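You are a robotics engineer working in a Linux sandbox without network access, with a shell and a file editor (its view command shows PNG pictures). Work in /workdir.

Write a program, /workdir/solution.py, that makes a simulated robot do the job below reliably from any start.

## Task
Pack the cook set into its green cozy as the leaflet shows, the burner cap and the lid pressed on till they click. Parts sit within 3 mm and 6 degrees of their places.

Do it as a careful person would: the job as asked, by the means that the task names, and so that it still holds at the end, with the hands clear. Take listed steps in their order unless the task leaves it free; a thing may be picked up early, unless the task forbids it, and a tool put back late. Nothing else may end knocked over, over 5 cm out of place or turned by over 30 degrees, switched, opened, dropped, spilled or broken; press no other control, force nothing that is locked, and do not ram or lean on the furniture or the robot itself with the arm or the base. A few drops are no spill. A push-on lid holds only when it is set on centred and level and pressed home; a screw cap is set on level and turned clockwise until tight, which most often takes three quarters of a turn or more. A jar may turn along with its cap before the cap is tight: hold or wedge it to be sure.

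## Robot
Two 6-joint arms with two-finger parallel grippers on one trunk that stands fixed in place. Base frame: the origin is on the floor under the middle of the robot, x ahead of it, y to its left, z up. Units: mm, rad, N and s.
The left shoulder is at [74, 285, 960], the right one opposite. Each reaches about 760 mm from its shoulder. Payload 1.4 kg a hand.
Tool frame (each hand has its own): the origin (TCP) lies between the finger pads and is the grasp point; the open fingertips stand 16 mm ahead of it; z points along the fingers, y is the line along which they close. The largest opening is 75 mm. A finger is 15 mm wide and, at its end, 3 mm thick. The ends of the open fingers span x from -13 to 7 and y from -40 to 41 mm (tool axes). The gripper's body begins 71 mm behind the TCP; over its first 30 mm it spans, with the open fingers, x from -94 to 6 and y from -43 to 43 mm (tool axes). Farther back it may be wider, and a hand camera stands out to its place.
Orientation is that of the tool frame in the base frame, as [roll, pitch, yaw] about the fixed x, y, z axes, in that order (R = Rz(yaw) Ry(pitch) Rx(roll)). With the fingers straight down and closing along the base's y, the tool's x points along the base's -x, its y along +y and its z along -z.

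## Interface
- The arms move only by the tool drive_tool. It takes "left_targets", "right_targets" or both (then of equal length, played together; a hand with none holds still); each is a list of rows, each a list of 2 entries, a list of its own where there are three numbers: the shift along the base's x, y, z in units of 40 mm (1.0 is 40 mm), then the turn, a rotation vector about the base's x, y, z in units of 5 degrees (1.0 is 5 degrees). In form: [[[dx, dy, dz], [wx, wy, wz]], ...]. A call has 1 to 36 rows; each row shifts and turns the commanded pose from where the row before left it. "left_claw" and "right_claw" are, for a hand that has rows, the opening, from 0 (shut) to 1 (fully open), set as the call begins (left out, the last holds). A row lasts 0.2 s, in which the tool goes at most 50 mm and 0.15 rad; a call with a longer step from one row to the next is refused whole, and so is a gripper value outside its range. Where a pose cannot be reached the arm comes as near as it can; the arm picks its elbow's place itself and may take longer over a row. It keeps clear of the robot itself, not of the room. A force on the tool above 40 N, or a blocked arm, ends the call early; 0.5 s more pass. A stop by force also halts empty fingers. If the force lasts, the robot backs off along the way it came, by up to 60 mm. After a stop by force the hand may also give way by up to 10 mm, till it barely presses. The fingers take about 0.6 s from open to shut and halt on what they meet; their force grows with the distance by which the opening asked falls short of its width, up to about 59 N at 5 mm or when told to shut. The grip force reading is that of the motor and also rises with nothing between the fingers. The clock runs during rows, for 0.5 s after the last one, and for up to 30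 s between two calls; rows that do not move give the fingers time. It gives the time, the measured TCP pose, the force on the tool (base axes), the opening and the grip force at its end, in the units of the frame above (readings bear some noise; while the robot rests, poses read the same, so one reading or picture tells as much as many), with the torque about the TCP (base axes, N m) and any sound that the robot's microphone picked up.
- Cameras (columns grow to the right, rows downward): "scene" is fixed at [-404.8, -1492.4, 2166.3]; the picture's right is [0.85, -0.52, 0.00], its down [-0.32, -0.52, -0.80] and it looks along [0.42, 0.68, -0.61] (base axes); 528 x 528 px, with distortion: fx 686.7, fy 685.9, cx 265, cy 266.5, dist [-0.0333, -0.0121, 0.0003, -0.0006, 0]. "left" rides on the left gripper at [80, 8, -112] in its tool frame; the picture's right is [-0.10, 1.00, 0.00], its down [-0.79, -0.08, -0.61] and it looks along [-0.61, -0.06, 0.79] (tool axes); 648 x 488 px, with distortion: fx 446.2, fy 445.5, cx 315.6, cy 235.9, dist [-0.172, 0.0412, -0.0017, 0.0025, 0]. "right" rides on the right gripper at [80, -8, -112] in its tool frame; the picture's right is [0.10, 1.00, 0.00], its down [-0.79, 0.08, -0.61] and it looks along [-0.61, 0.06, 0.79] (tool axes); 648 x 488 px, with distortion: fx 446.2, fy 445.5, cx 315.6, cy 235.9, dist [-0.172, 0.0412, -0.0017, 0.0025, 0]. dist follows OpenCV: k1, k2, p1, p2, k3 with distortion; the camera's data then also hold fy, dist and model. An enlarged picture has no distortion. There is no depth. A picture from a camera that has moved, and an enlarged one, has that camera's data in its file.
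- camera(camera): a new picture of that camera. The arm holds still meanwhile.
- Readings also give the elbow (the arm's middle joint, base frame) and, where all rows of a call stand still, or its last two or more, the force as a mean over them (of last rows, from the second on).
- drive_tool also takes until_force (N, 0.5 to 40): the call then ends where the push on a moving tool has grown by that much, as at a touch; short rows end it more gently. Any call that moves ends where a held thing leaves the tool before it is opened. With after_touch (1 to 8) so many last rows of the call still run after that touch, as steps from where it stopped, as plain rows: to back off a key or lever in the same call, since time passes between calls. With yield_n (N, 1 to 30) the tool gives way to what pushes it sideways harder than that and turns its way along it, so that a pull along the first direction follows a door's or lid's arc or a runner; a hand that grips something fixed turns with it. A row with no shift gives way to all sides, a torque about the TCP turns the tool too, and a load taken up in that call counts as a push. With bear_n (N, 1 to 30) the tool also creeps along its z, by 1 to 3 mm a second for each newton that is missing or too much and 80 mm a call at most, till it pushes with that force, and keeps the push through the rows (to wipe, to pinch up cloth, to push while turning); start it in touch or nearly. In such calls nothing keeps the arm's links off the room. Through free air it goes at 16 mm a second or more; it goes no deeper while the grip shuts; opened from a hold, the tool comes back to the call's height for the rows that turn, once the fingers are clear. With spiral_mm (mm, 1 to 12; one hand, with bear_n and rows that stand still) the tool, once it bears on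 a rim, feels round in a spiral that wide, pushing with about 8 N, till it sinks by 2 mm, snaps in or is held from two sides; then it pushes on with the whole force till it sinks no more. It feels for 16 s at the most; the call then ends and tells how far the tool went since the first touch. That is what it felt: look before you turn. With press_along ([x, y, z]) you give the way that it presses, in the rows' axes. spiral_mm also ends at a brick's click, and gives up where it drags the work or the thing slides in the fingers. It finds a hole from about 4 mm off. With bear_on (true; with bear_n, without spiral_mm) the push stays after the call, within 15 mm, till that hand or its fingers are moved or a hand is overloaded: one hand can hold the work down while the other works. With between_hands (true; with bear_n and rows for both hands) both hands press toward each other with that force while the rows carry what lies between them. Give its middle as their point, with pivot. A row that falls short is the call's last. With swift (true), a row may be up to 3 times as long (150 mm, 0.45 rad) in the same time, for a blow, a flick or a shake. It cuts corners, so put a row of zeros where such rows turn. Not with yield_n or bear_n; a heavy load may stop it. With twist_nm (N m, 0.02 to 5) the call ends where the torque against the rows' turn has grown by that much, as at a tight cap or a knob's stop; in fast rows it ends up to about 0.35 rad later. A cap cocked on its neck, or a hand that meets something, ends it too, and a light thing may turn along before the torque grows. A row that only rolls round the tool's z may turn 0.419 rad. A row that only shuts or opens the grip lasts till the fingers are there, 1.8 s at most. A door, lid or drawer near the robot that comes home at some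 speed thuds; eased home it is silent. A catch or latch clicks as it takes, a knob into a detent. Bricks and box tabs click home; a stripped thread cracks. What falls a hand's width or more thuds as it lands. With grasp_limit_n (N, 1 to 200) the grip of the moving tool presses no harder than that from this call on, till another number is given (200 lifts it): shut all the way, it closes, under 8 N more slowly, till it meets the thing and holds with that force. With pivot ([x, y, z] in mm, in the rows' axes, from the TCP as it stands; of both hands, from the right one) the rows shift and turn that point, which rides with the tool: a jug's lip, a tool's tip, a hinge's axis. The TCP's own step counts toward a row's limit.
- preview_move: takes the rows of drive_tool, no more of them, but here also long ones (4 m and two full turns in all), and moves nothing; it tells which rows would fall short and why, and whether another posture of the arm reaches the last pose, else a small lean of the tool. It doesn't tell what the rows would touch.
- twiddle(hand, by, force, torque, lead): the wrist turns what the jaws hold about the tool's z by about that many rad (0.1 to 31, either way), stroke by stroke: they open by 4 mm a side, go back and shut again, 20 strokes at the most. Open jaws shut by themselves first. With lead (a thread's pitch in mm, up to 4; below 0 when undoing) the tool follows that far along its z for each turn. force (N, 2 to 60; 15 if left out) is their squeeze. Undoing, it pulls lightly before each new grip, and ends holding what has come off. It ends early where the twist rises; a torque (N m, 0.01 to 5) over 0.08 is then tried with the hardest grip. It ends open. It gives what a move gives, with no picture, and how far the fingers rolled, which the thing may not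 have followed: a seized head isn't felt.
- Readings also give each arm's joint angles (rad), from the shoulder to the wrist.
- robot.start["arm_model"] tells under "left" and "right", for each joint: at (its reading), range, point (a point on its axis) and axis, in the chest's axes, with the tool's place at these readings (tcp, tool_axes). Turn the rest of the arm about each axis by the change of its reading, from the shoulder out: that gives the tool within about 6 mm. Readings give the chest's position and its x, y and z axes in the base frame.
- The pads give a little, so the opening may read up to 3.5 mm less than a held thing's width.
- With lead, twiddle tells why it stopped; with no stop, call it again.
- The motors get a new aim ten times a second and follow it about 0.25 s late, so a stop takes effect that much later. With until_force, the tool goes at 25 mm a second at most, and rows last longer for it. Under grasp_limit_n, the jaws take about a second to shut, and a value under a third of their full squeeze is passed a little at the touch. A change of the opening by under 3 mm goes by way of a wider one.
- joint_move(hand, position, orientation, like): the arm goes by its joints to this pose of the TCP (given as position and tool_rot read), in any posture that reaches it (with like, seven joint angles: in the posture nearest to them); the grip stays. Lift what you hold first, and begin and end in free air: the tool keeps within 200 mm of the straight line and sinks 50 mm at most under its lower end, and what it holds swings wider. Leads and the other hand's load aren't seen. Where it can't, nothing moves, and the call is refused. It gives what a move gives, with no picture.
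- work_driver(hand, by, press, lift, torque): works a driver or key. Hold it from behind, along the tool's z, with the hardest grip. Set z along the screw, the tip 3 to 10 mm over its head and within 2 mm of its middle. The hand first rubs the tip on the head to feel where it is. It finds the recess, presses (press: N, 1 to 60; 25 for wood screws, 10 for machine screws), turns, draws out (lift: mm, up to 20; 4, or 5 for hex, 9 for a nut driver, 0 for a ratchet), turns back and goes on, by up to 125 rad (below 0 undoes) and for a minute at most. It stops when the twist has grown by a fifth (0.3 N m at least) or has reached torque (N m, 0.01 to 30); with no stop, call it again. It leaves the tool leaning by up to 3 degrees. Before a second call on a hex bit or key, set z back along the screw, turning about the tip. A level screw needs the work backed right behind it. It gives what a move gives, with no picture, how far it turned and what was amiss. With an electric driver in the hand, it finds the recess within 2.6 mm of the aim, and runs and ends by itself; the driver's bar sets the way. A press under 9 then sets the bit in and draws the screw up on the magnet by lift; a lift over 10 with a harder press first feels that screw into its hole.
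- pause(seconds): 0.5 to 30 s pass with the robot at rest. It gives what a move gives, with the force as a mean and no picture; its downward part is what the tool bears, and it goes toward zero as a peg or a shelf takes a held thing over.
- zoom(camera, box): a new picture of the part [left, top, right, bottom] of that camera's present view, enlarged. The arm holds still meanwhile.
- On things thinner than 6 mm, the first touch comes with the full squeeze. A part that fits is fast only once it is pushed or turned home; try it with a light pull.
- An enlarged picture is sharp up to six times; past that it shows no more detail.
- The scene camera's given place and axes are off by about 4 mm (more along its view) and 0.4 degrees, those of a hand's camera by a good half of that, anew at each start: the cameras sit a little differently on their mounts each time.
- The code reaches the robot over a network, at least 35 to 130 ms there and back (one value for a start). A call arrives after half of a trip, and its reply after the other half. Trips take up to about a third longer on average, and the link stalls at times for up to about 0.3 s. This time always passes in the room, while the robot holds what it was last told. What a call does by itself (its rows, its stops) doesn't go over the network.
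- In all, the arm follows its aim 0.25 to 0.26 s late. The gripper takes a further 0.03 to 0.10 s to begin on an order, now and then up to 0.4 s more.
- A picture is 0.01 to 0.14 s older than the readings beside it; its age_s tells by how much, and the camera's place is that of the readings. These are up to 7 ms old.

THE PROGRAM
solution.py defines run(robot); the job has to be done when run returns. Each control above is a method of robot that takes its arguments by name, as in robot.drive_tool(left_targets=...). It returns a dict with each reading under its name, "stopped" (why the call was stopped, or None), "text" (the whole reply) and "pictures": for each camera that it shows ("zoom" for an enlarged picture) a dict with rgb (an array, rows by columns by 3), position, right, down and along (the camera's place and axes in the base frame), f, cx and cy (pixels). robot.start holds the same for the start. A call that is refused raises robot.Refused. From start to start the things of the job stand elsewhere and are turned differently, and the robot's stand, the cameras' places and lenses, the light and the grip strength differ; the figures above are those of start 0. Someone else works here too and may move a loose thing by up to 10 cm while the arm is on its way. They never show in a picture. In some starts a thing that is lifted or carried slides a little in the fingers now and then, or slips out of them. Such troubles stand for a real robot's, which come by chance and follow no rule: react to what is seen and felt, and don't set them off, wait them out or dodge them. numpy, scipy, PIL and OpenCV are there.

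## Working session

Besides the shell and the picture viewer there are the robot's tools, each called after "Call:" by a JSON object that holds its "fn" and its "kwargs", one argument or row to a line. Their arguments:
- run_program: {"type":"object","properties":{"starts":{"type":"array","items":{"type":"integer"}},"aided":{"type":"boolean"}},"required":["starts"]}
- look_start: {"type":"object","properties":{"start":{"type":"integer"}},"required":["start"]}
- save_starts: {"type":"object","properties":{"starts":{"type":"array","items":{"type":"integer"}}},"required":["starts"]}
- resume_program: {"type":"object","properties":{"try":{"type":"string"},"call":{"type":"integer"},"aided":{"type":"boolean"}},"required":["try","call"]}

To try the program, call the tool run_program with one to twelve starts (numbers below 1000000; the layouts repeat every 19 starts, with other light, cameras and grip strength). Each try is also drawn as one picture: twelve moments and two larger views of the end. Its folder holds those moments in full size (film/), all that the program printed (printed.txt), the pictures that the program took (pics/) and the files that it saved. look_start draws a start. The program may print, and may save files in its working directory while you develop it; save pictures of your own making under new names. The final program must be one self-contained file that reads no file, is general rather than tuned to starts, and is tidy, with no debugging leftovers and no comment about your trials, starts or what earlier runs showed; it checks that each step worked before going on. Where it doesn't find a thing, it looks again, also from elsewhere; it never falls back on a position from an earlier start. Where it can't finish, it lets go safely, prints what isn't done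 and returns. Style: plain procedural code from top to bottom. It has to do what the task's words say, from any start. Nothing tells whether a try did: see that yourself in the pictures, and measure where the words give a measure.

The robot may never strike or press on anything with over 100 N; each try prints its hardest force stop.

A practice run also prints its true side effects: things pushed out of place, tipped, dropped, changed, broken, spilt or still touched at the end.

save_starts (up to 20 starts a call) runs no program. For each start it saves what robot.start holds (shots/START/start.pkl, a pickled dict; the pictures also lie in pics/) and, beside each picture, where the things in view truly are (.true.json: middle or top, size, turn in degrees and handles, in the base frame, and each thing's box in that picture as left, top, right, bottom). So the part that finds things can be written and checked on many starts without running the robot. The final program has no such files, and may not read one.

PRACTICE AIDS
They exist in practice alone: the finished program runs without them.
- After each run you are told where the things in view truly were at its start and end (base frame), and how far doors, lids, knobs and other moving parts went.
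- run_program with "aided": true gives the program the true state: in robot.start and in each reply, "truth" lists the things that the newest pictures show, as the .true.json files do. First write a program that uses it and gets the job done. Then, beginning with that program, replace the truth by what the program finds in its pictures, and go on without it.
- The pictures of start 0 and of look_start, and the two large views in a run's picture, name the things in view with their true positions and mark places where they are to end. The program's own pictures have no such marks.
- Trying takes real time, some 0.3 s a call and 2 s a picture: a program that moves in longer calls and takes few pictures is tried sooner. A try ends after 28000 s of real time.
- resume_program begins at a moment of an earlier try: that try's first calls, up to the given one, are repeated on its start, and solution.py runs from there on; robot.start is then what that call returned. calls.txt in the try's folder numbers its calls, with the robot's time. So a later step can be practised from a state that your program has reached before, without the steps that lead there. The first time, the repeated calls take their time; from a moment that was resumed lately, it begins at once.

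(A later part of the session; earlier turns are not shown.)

```bash
cd /workdir; wc -l src/*.py
```

```text
  262 src/a_core.py
  218 src/b_plan.py
  146 src/c_move.py
  111 src/d_see.py
  230 src/e_fit.py
  263 src/f_find.py
  271 src/g_track.py
  301 src/h_act.py
   51 src/z_dev.py
 1853 total
```

```bash
cd /workdir; cat src/a_core.py src/b_plan.py
```

```text
"""Packs the cook set into its cozy.

Every part is a body of revolution. The hand cameras find each part's pose by fitting its edges;
a planner picks the arm and the grip, with a change of grip on the board where one is needed; the
part is then steered over its seat by sight, lowered, let go and checked in a new picture.

Lengths are in mm. A pose is a 4 x 4 matrix; a part's frame has its origin in the middle of its foot.
"""
import cv2
import numpy as np
from scipy.optimize import least_squares
from scipy.spatial.transform import Rotation

# ---------------------------------------------------------------- the cook set

ORDER = ['pot', 'caddy', 'burner', 'cap', 'match case', 'measure', 'flask', 'lid']
SMALL = ['burner', 'cap', 'match case', 'measure', 'flask']
CLICKING = ['cap', 'lid']

# Wells of the caddy: x, y and the radius of the part that goes in.
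WELLS = {'burner': (-36, 0, 22), 'flask': (18, 38, 16), 'measure': (44, -4, 13), 'match case': (10, -42, 11)}

# Outlines: x and y of an upright axis, and the (radius, height) profile turned about it.
SHAPE = {
    'cozy': [(0, 0, [(75.9, 0.4), (77, 2.5), (77, 34.1), (75.5, 36), (73, 36), (71, 33.5), (71, 5), (0, 5)])],
    'pot': [(0, 0, [(66.5, 0), (70, 4.1), (70, 64.3), (71.2, 65.4), (70, 66.3), (68.6, 65), (68.6, 6.2), (66, 3), (0, 3)])],
    'caddy': [(0, 0, [(65.5, 0.8), (65.5, 2.7), (64.2, 4), (7, 4), (7, 51), (6.2, 52), (0, 52)])]
    + [(x, y, [(r + 3.5, 4), (r + 3.5, 16), (r + 2, 16), (r + 0.5, 13.7), (r + 0.5, 4)]) for x, y, r in WELLS.values()],
    'burner': [(0, 0, [(0, 0.2), (20.9, 0.2), (21.9, 1.5), (21.9, 30), (19.5, 30), (19.5, 36.1), (18.4, 38), (13, 38), (13, 6), (0, 6)])],
    'cap': [(0, 0, [(0, 0), (22.35, 0), (22.35, 11.9), (21.05, 13.5), (0, 13.5)])],
    'match case': [(0, 0, [(0, 0), (9.9, 0), (10.9, 0.9), (10.9, 40.7), (10.9, 50.1), (10.3, 51), (0, 51)])],
    'measure': [(0, 0, [(0, 0.1), (11.95, 0.1), (12.95, 1.1), (12.95, 42), (11.95, 42), (11.95, 1.9), (0, 1.9)])],
    'flask': [(0, 0, [(0, 0.2), (14.5, 0.2), (16, 1.8), (16, 33.9), (10.4, 39.7), (10.4, 50), (9.7, 51), (0, 51)])],
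    'lid': [(0, 0, [(67, 0), (67, 6.8), (71.5, 6.8), (71.5, 7.7), (10.7, 7.7), (10.7, 23.7), (9.7, 25), (0, 25)])],
}
RADIUS = {name: max(r for r, _ in shape[0][2]) for name, shape in SHAPE.items()}
HEIGHT = {name: max(z for _, z in shape[0][2]) for name, shape in SHAPE.items()}

# Colours of a part, each with the heights between which it lies. The first one gives the part away.
PAINT = {
    'cozy': [('green', 0, 36)], 'pot': [('grey', 0, 66)], 'caddy': [('orange', 0, 52)],
    'burner': [('gold', 0, 38)], 'cap': [('dark', 0, 13.5)], 'measure': [('blue', 30, 42), ('cool', 0, 30)],
    'match case': [('gold', 0, 40), ('grey', 41, 51)], 'flask': [('red', 40, 51), ('pale', 0, 39)],
    'lid': [('brown', 8, 25), ('grey', 0, 8)],
}

# The room that a part takes up, as rings: inner radius, outer radius, height.
RINGS = {
    'cozy': [(71, 77, 36)], 'pot': [(68.6, 71, 66)], 'caddy': [(0, 65.5, 16), (0, 7, 52)],
    'burner': [(0, 22, 38)], 'cap': [(0, 22.5, 13.5)], 'match case': [(0, 11, 51)],
    'measure': [(0, 13, 42)], 'flask': [(0, 16, 37), (0, 10.4, 51)], 'lid': [(0, 71.5, 8), (0, 10.7, 25)],
}

# Ways to hold a part: width between the pads, height on the part, distance from its axis, cost.
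GRIPS = {
    'pot': [(2.6, 50, 69.7, 0), (2.6, 50, -69.7, 0), (2.6, 60, 69.7, 1.5), (2.6, 60, -69.7, 1.5)],
    'caddy': [(14, 36, 0, 0), (14, 43, 0, 0.3)],
    'burner': [(44, 20, 0, 0), (44, 25, 0, 0.4)],
    'cap': [(45, 7.5, 0, 0), (45, 9.5, 0, 0.6)],
    'match case': [(22, 32, 0, 0), (22, 42, 0, 0.2)],
    'measure': [(26, 28, 0, 0), (26, 35, 0, 0.3)],
    'flask': [(32, 25, 0, 0), (21, 47, 0, 0.8)],
    'lid': [(21.4, 17, 0, 0)],
}

# Seats: what the part goes into, its place there, and how far it is lowered once it has entered.
SEAT = {'pot': ('cozy', (0, 0, 5), 31), 'caddy': ('pot', (0, 0, 3), 63),
        'cap': ('burner', (0, 0, 30), 8), 'lid': ('pot', (0, 0, 59.2), 7)}
SEAT.update({name: ('caddy', (x, y, 4), 12) for name, (x, y, _) in WELLS.items()})

# How high over the board a part comes to lie if it falls onto what has been packed before it.
LANDING = {'pot': 8, 'caddy': 10, 'lid': 66, **dict.fromkeys(SMALL, 20)}

BOARD = np.array([300.0, 760.0, 9.0])
WORK_AREA = 560.0  # the arms stay within this of the board's middle, to the left and right
SURVEY = [(360, 40), (580, 60), (620, 340), (360, 350)]  # spots that each hand looks at: ahead, and to its side
SEARCH = [(x, y) for x in (280, 450, 620) for y in (0, 160, 320, 460)]
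LEAFLET = np.array([135.0, 420.0, 265.0])  # its face: run, width and rise

# ---------------------------------------------------------------- the robot

SIDE = {'right': 1, 'left': -1}
UPPER_ARM, FOREARM, WRIST, BEND = 264.0, 252.24, 74.0, 0.2402
TOOL = np.array([44.0, 0.0, 166.4])
JOINT_MIN = np.array([-2.583, -1.536, BEND + 0.2, -1.536, 0.035, -2.059])
JOINT_MAX = np.array([3.019, 2.059, 3.054, 1.536, 3.107, 2.059])
MOUNT_FRONT, MOUNT_TOP, MOUNT_RADIUS = 168.0, 895.0, 70.0  # the plate that carries the arms, and their feet on it
FULL_OPENING, EMPTY = 75.0, 1.0  # fingers that are shut to less than EMPTY hold nothing
PINCH = np.array([0.5, 0.0, 12.0])  # the point between the pads that is brought onto a part
UP = np.array([0.0, 0.0, 1.0])
STIFFNESS = np.array([75, 78, 75, 11.5, 12, 12])  # N m per rad
TREMBLE = np.array([6, 15, -15, 12, -10, 10]) / 1000  # just enough to free each joint from its friction
WIDE, NARROW = 18.0, 6.0  # by how much the fingers open beyond a part, with room to spare and without
REGRASP_COST = 5.0
CARRIES = 9  # the most for one part
OVER_RIM = 35.0  # a camera that is lower than this over the pot's rim sees too little of what is inside
GRAZING = np.radians(47)  # and so does the camera of a hand that leans farther than this
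SURE, FAINT = 0.47, 0.24  # the likeness above which one close look counts as showing the part, and two that agree
HELD, SEATED = 0.44, 0.56  # the presence above which a part counts as in the hand, and as in its seat

# What is known: the parts' poses, the board and the leaflet, and each arm's state.
world = {}
arms = {}


# ---------------------------------------------------------------- geometry

def unit(v):
    return v / (np.linalg.norm(v, axis=-1, keepdims=True) + 1e-12)


def shift(p):
    p = np.asarray(p, float)
    T = np.broadcast_to(np.eye(4), p.shape[:-1] + (4, 4)).copy()
    T[..., :3, 3] = p
    return T


def turn(vector):
    vector = np.asarray(vector, float)
    T = shift(0 * vector)
    T[..., :3, :3] = Rotation.from_rotvec(vector.reshape(-1, 3)).as_matrix().reshape(vector.shape[:-1] + (3, 3))
    return T


def about(axis, angle):
    return turn(np.multiply.outer(angle, np.eye(3)['xyz'.index(axis)]))


def tipping(a, b):
    """The least turn that takes direction a to direction b."""
    spin = np.cross(unit(a), unit(b))
    return turn(unit(spin) * np.arctan2(np.linalg.norm(spin), unit(a) @ unit(b)))


def inverse(T):
    return np.linalg.inv(T)


def apply(T, points):
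    points = np.asarray(points, float)
    offset = T[..., None, :3, 3] if points.ndim > 1 else T[..., :3, 3]
    return points @ np.swapaxes(T[..., :3, :3], -1, -2) + offset


def turn_between(A, B):
    """The rotation vector, in the base frame, that takes pose A to pose B."""
    return Rotation.from_matrix(B[:3, :3] @ A[:3, :3].T).as_rotvec()


def tilt(T):
    return np.degrees(np.arccos(np.clip(T[2, 2], -1, 1)))


def heading(T):
    return np.arctan2(T[1, 0] - T[0, 1], T[0, 0] + T[1, 1])


def level(T):
    return shift(T[:3, 3]) @ about('z', heading(T))


def raised(T, height):
    return shift(UP * height) @ T


def middle(name, T):
    return apply(T, UP * HEIGHT[name] / 2)


# ---------------------------------------------------------------- kinematics

def other_hand(hand):
    return 'left' if hand == 'right' else 'right'


def link_frames(hand, q):
    """The frames of the six links and of the tool, for joint angles of shape (..., 6)."""
    s = SIDE[hand]
    steps = [shift([60, -300 * s, 960]) @ about('z', s * q[..., 0]),
             shift([20, 0, 0]) @ about('y', q[..., 1]),
             shift(UP * UPPER_ARM) @ about('y', q[..., 2] - BEND),
             shift(UP * FOREARM) @ about('y', q[..., 3] + BEND),
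             shift(UP * WRIST) @ about('x', s * (q[..., 4] - np.pi / 2)),
             about('z', s * q[..., 5]),
             shift(TOOL)]
    frames = [steps[0]]
    for step in steps[1:]:
        frames.append(frames[-1] @ step)
    return frames


def forward(hand, q):
    return link_frames(hand, q)[-1]


def joints_for(hand, T):
    """Joint angles for tool poses; for a pose out of reach the elbow is as straight as it goes."""
    s = SIDE[hand]
    wrist = apply(T, -TOOL) - [60, -300 * s, 960]
    swing = np.arctan2(wrist[..., 1], wrist[..., 0])
    R = about('z', -swing) @ T
    pitch = np.arctan2(R[..., 0, 2], R[..., 2, 2]) % (2 * np.pi)
    x = np.hypot(wrist[..., 0], wrist[..., 1]) - 20 - WRIST * np.sin(pitch)
    z = wrist[..., 2] - WRIST * np.cos(pitch)
    elbow = np.arccos(np.clip((x * x + z * z - UPPER_ARM ** 2 - FOREARM ** 2) / (2 * UPPER_ARM * FOREARM), -1, 0.978))
    shoulder = np.arctan2(x, z) - np.arctan2(FOREARM * np.sin(elbow), UPPER_ARM + FOREARM * np.cos(elbow))
    return np.stack([s * swing, shoulder, elbow + BEND, pitch - shoulder - elbow - BEND,
                     np.pi / 2 - s * np.arcsin(np.clip(R[..., 1, 2], -1, 1)),
                     s * np.arctan2(R[..., 1, 0], R[..., 1, 1])], -1)


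def joint_torques(hand, q, point, force):
    """Torques (N m) that a force on a point of the tool puts on the joints."""
    frames = link_frames(hand, q)
    at, s = apply(frames[-1], point), SIDE[hand]
    axes = [(2, s), (1, 1), (1, 1), (1, 1), (0, s), (2, s)]
    return np.stack([sign * (F[..., :3, k] * np.cross(at - F[..., :3, 3], force)).sum(-1) / 1000
                     for F, (k, sign) in zip(frames, axes)], -1)


def joint_error(hand, q, calibration=None):
    """By how much the true joint angles differ from the readings: offsets, and sag under the hand's weight."""
    c = arms[hand]['calibration'] if calibration is None else calibration
    return c[:6] + c[6:12] * joint_torques(hand, q, [-40, 0, -110], -10 * UP)


def true_pose(hand, q, calibration=None):
    return forward(hand, q + joint_error(hand, q, calibration))


def readings_for(hand, T):
    q = joints_for(hand, T)
    return q - joint_error(hand, q - joint_error(hand, q))


def finger_sections(width, side):
    """Cross sections of a finger from its tip to its root, four corners each, in the tool frame."""
    sections = [(16, 6, -5, 3.2), (-12, 6, -32, 8.4), (-35, 6, -60, 18), (-43, 6, -95, 22), (-62, 6, -95, 24)]
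    return np.array([[(x, side * (width / 2 + y), z) for x, y in ((front, 0), (back, 0), (back, thick), (front, thick))]
                     for z, front, back, thick in sections], float)


def box_points(low, high, step):
    axes = [np.linspace(a, b, int(np.ceil((b - a) / step)) + 1) for a, b in zip(low, high)]
    grid = np.stack(np.meshgrid(*axes), -1).reshape(-1, 3)
    return grid[((grid == low) | (grid == high)).sum(1) >= 1]


def hand_points(width):
    """Points on the fingers, the gripper's body, the wrist and the camera, in the tool frame."""
    points = [box_points((-94, -44, -101), (8, 44, -62), 26), box_points((-110, -66, -215), (22, 66, -150), 66),
              box_points((74, -19, -133), (97, 19, -107), 23), np.linspace((10, 0, -105), (70, 0, -110), 4)]
    for side in (1, -1):
        sections = finger_sections(width, side)
        for near, far, count in zip(sections, sections[1:], (10, 6, 3, 2)):
            corners = np.linspace(near, far, count, endpoint=False)
            points += [corners.reshape(-1, 3), corners[::2, 2:].mean(1)]
    return np.vstack(points)


PARKING = {hand: shift([290, y, 1000]) @ about('y', np.pi - 0.15) for hand, y in (('left', 350), ('right', -350))}


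# ---------------------------------------------------------------- planning

def ring_distance(name, points):
    r, z, distance = np.hypot(points[..., 0], points[..., 1]), points[..., 2], np.inf
    for inner, outer, height in RINGS[name]:
        across = np.maximum(inner - r, r - outer) if inner else r - outer
        along = np.maximum(-z, z - height)
        distance = np.minimum(distance, np.hypot(np.maximum(across, 0), np.maximum(along, 0))
                              + np.minimum(np.maximum(across, along), 0))
    return distance


def off_board(points):
    """How far points lie outside the board's outline (below zero: inside)."""
    local = apply(inverse(world['board']), points)
    return np.maximum(np.abs(local[..., 0]) - BOARD[0] / 2, np.abs(local[..., 1]) - BOARD[1] / 2)


def ground(points):
    """Height of the board or the table under points."""
    return world['top'] - BOARD[2] * (off_board(points) > 0)


def off_leaflet(points):
    """How far points lie in front of the leaflet or beside it."""
    x, y, z = apply(inverse(world['leaflet']), points).T
    return np.maximum((LEAFLET[0] * z - LEAFLET[2] * x) / np.hypot(LEAFLET[0], LEAFLET[2]), np.abs(y) - LEAFLET[1] / 2)


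def clearance(points, skip=()):
    """Least distance from each set of points, shape (..., n, 3), to the robot's body, the table and what stands on it."""
    flat = points.reshape(-1, 3)
    above = flat[:, 2] - world['top']
    distance = np.minimum(above + BOARD[2], np.maximum(above, off_board(flat))) * 2.5
    distance = np.minimum(distance, WORK_AREA - np.abs(flat[:, 1] - world['board'][1, 3]))
    distance = np.minimum(distance, np.maximum(flat[:, 0] - MOUNT_FRONT, flat[:, 2] - MOUNT_TOP))
    distance = np.minimum(distance, np.hypot(flat[:, 0] - 60, np.abs(flat[:, 1]) - 300) - MOUNT_RADIUS)
    if 'leaflet' in world:
        distance = np.minimum(distance, off_leaflet(flat))
    low = np.flatnonzero(above < 130)
    x, y = flat[low, 0], flat[low, 1]
    for name, T in world['parts'].items():
        if name not in skip:
            centre, reach = middle(name, T), RADIUS[name] + 50
            near = low[(np.abs(x - centre[0]) < reach) & (np.abs(y - centre[1]) < reach)]
            distance[near] = np.minimum(distance[near], ring_distance(name, apply(inverse(T), flat[near])))
    return distance.reshape(points.shape[:-1]).min(-1)


def joint_margin(hand, poses):
    q = joints_for(hand, poses) - arms[hand]['calibration'][:6]
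    return np.minimum(q - JOINT_MIN, JOINT_MAX - q).min(-1)


def rate_poses(hand, poses, width, lift, least, ample, skip=()):
    """Cost of tool poses: it grows near joint limits and obstacles, and is infinite where they don't do."""
    flat = poses.reshape(-1, 4, 4)
    cost = np.full(len(flat), np.inf)
    parked = PARKING[other_hand(hand)][:3, 3]
    apart = np.linalg.norm((apply(flat, -TOOL) - parked)[:, :2], axis=1) > 190
    index = np.flatnonzero((flat[:, 2, 2] < -0.63) & apart)
    margin = np.minimum(joint_margin(hand, flat[index]), joint_margin(hand, raised(flat[index], lift)))
    index, margin = index[margin > 0.07], margin[margin > 0.07]
    points = hand_points(width)
    for start in range(0, len(index), 300):
        chunk = slice(start, start + 300)
        room = clearance(apply(flat[index[chunk]], points), skip)
        tight = 4 * np.clip((ample - room) / (ample - least), 0, 1) ** 2 + 0.3 * np.clip(1 - room / (3 * ample), 0, 1)
        strained = 3 * np.clip((0.3 - margin[chunk]) / 0.23, 0, 1) ** 2 + 0.5 * np.clip(1 - margin[chunk], 0, 1)
        cost[index[chunk]] = np.where(room > least, tight + strained, np.inf)
    return cost.reshape(poses.shape[:-2])


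def screened(name, T, eyes):
    """The share of the part at T that other parts hide from each of these eyes."""
    points = apply(T, np.outer([0.2, 0.6, 1], UP * HEIGHT[name]))
    covered = np.zeros(3 * len(eyes), bool)
    for other, P in world['parts'].items():
        if other != name and np.linalg.norm((P - T)[:2, 3]) < RADIUS[other] + 90:
            local = inverse(P)
            covered |= hidden(SHAPE[other], np.tile(apply(local, points), (len(eyes), 1)), np.repeat(apply(local, eyes), 3, 0))
    return covered.reshape(-1, 3).mean(1)


def grasp_table(name):
    """Tool poses in the part's frame by grip, lean and heading, and each one's own cost."""
    leans = np.radians(np.arange(-180, 180, 5) if name in SMALL else np.arange(-20, 60, 5))
    headings = about('z', np.radians(np.arange(0, 360, 10)))
    poses, costs = [], []
    for width, height, offset, cost in GRIPS[name]:
        leaning = shift([0, offset, height]) @ about('y', np.pi - leans) @ shift(-PINCH)
        room = ring_distance(name, apply(leaning, hand_points(width + 4))).min(-1)
        awkward = np.minimum(np.abs(leans - np.radians(5)), 1.5) ** 2 + 2 * (name == 'cap') * (leans < 0)
        poses.append(headings @ leaning[:, None])
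        costs.append(np.where((room > 1.5) | (offset != 0), cost + 1.5 * awkward, np.inf))
    return np.array(poses), np.array(costs)[:, :, None]


def rate_place(name, T, table, play, seated=False):
    """Cost of holding the part at pose T, with the fingers opening by so much play: by hand, grip, lean and heading."""
    cost = np.empty((len(SIDE),) + table.shape[:3], np.float32)
    for h, hand in enumerate(SIDE):
        for g, (width, *_) in enumerate(GRIPS[name]):
            if seated:
                cost[h, g] = rate_poses(hand, T @ table[g], width + play, 80, 1.5, 7, [name])
                eyes = (raised(T, SEAT[name][2] + 6) @ table[g] @ arms[hand]['camera'])[..., 2, 3]
                cost[h, g] += 3 * np.clip(1 - (eyes - rim_height()) / OVER_RIM, 0, 1) ** 2
                cost[h, g] += 3 * (table[g][..., 2, 2] > -np.cos(GRAZING))
            else:
                cost[h, g] = rate_poses(hand, T @ table[g], width + play, 45, 2.5, 12, [name])
                fine = np.isfinite(cost[h, g])
                eyes = (T @ table[g][fine] @ arms[hand]['camera'])[:, :3, 3]
                cost[h, g][fine] += 4 * screened(name, T, eyes + 25 * UP) ** 1.5
    return cost


def free_spots(name):
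    """Places on the board where the part can be set down for a change of grip."""
    reach = max(RADIUS[name], HEIGHT[name] / 2)
    grid = np.stack(np.meshgrid(np.arange(-120, 121, 15), np.arange(-345, 346, 15), [0]), -1).reshape(-1, 3)
    points = apply(world['board'], grid)
    points[:, 2] = world['top']
    room = 2 * (-off_board(points) - reach)
    for other, T in world['parts'].items():
        if other != name:
            gap = np.linalg.norm((points - middle(other, T))[:, :2], axis=1)
            room = np.minimum(room, gap - reach - max(RADIUS[other], HEIGHT[other] / 2))
    spots = []
    for i in np.argsort(-room):
        if room[i] > 10 and all(np.linalg.norm(points[i] - spot) > 55 for spot in spots):
            spots.append(points[i])
    return spots


def plan_fetch(name, start):
    """A carry onto the board for a lying part that no hand can grip squarely: it is gripped askew or end to end."""
    skews = np.radians([-40, -30, -20, 20, 30, 40, 80, 90, 100])
    skews, leans = np.meshgrid(np.r_[skews, skews + np.pi], np.radians(np.arange(-50, 51, 5)))
    centre, spots = middle(name, start), free_spots(name)
    tools = shift(centre) @ about('z', np.arctan2(start[1, 2], start[0, 2]) + skews) @ about('y', np.pi - leans) @ shift(-PINCH)
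    costs = {hand: rate_poses(hand, tools, FULL_OPENING, 45, 2.5, 12, [name]) + np.abs(np.sin(2 * skews)) for hand in SIDE}
    hand = min(SIDE, key=lambda hand: costs[hand].min())
    if np.isinf(costs[hand].min()) or not spots:
        return None
    spot = min(spots[:6], key=lambda spot: np.linalg.norm((spot - PARKING[hand][:3, 3] - [150, 0, 0])[:2]))
    return {'hand': hand, 'opening': FULL_OPENING, 'grasp': inverse(start) @ tools.reshape(-1, 4, 4)[costs[hand].argmin()],
            'place': rested(name, shift(spot - centre) @ start), 'seat': False,
            'info': 'g9 lean %d FETCH skew %d cost %.1f' % (np.degrees(leans.ravel()[costs[hand].argmin()]), np.degrees(skews.ravel()[costs[hand].argmin()]), costs[hand].min()),  #dev
            }


def plan_carry(name, tried):
    """The next carry of the part toward its seat: hand, opening, tool pose in the part's frame, where the part
    is to go and whether that is the seat. Picks like those tried (hands and tool poses) are shunned.
    None if there is no way."""
    table, own = grasp_table(name)
    start, goal = world['parts'][name], seat_pose(name)
    start = rested(name, start) if is_flat(name, start) else start
    turns_freely = name != 'caddy'

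    def by_grasp(cost):
        return cost.min(-1, keepdims=True) if turns_freely else cost

    play, pick = WIDE, rate_place(name, start, table, WIDE) + own
    if np.isinf(pick.min()):
        play, pick = NARROW, rate_place(name, start, table, NARROW) + own
    for hand, tool in tried:
        apart = inverse(tool) @ start @ table
        alike = np.clip((np.trace(apart, axis1=-2, axis2=-1) - 3.5) / 0.5, 0, 1) * (np.linalg.norm(apart[..., :3, 3], axis=-1) < 35)
        pick[list(SIDE).index(hand)] += 2 * alike
    places, costs = [goal], [rate_place(name, goal, table, NARROW, seated=True)]
    onward = [0.0]
    if (by_grasp(pick) + by_grasp(costs[0])).min() > REGRASP_COST:
        spots = free_spots(name)
        for spot in spots:
            cost = rate_place(name, shift(spot), table, WIDE)
            for k in [0] if turns_freely else range(0, 36, 2):
                places.append(shift(spot) @ about('z', np.radians(10 * k)))
                costs.append(np.roll(cost, -k, -1))
        if tilt(start) > 45 and name in SMALL:
            lying = shift(UP * RADIUS[name]) @ about('y', np.pi / 2) @ shift(-UP * HEIGHT[name] / 2)
            for spot in spots[:6]:
                for angle in np.radians(np.arange(0, 360, 45)):
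                    places.append(shift(spot) @ about('z', angle) @ lying)
                    costs.append(rate_place(name, places[-1], table, WIDE) + 0.5)
        reduced = np.array([by_grasp(cost) for cost in costs])
        onward = np.r_[0, np.full(len(places) - 1, np.inf)]
        for _ in range(3):
            to_go = (reduced + onward[:, None, None, None, None]).min(0)
            onward[1:] = REGRASP_COST + (reduced[1:] + own + to_go).min((1, 2, 3, 4))
    totals = [by_grasp(pick) + by_grasp(cost) + rest for cost, rest in zip(costs, onward)]
    best = int(np.argmin([total.min() for total in totals]))
    if np.isinf(totals[best].min()):
        return plan_fetch(name, start) if name in SMALL and abs(start[2, 2]) < 0.7 else None
    h, g, lean, k = np.unravel_index(totals[best].argmin(), totals[best].shape)
    k_pick, k_put = (pick[h, g, lean].argmin(), costs[best][h, g, lean].argmin()) if turns_freely else (k, k)
    return {'hand': list(SIDE)[h], 'opening': GRIPS[name][g][0] + play, 'grasp': table[g, lean, k_pick],
            'place': places[best] @ about('z', np.radians(10 * (k_put - k_pick))), 'seat': best == 0,
            'info': 'g%d lean %d cost %.1f (pick %.1f put %.1f)' % (g, (lean * 5 - (180 if name in SMALL else 20)), totals[best].min(), pick[h, g, lean, k_pick], costs[best][h, g, lean, k_put]),  #dev
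            }


def rim_height():
    return max(world['parts'][name][2, 3] + HEIGHT[name] for name in world['packed'][:2])


def in_cozy(point):
    return np.linalg.norm((point - world['parts']['cozy'][:3, 3])[:2]) < RADIUS['cozy']


def seat_pose(name):
    parent, place, _ = SEAT[name]
    T = world['parts'][parent]
    if name == 'caddy':
        T = shift(T[:3, 3]) @ about('z', heading(world['board']) - np.pi / 2)
    return level(T) @ shift(place)
```

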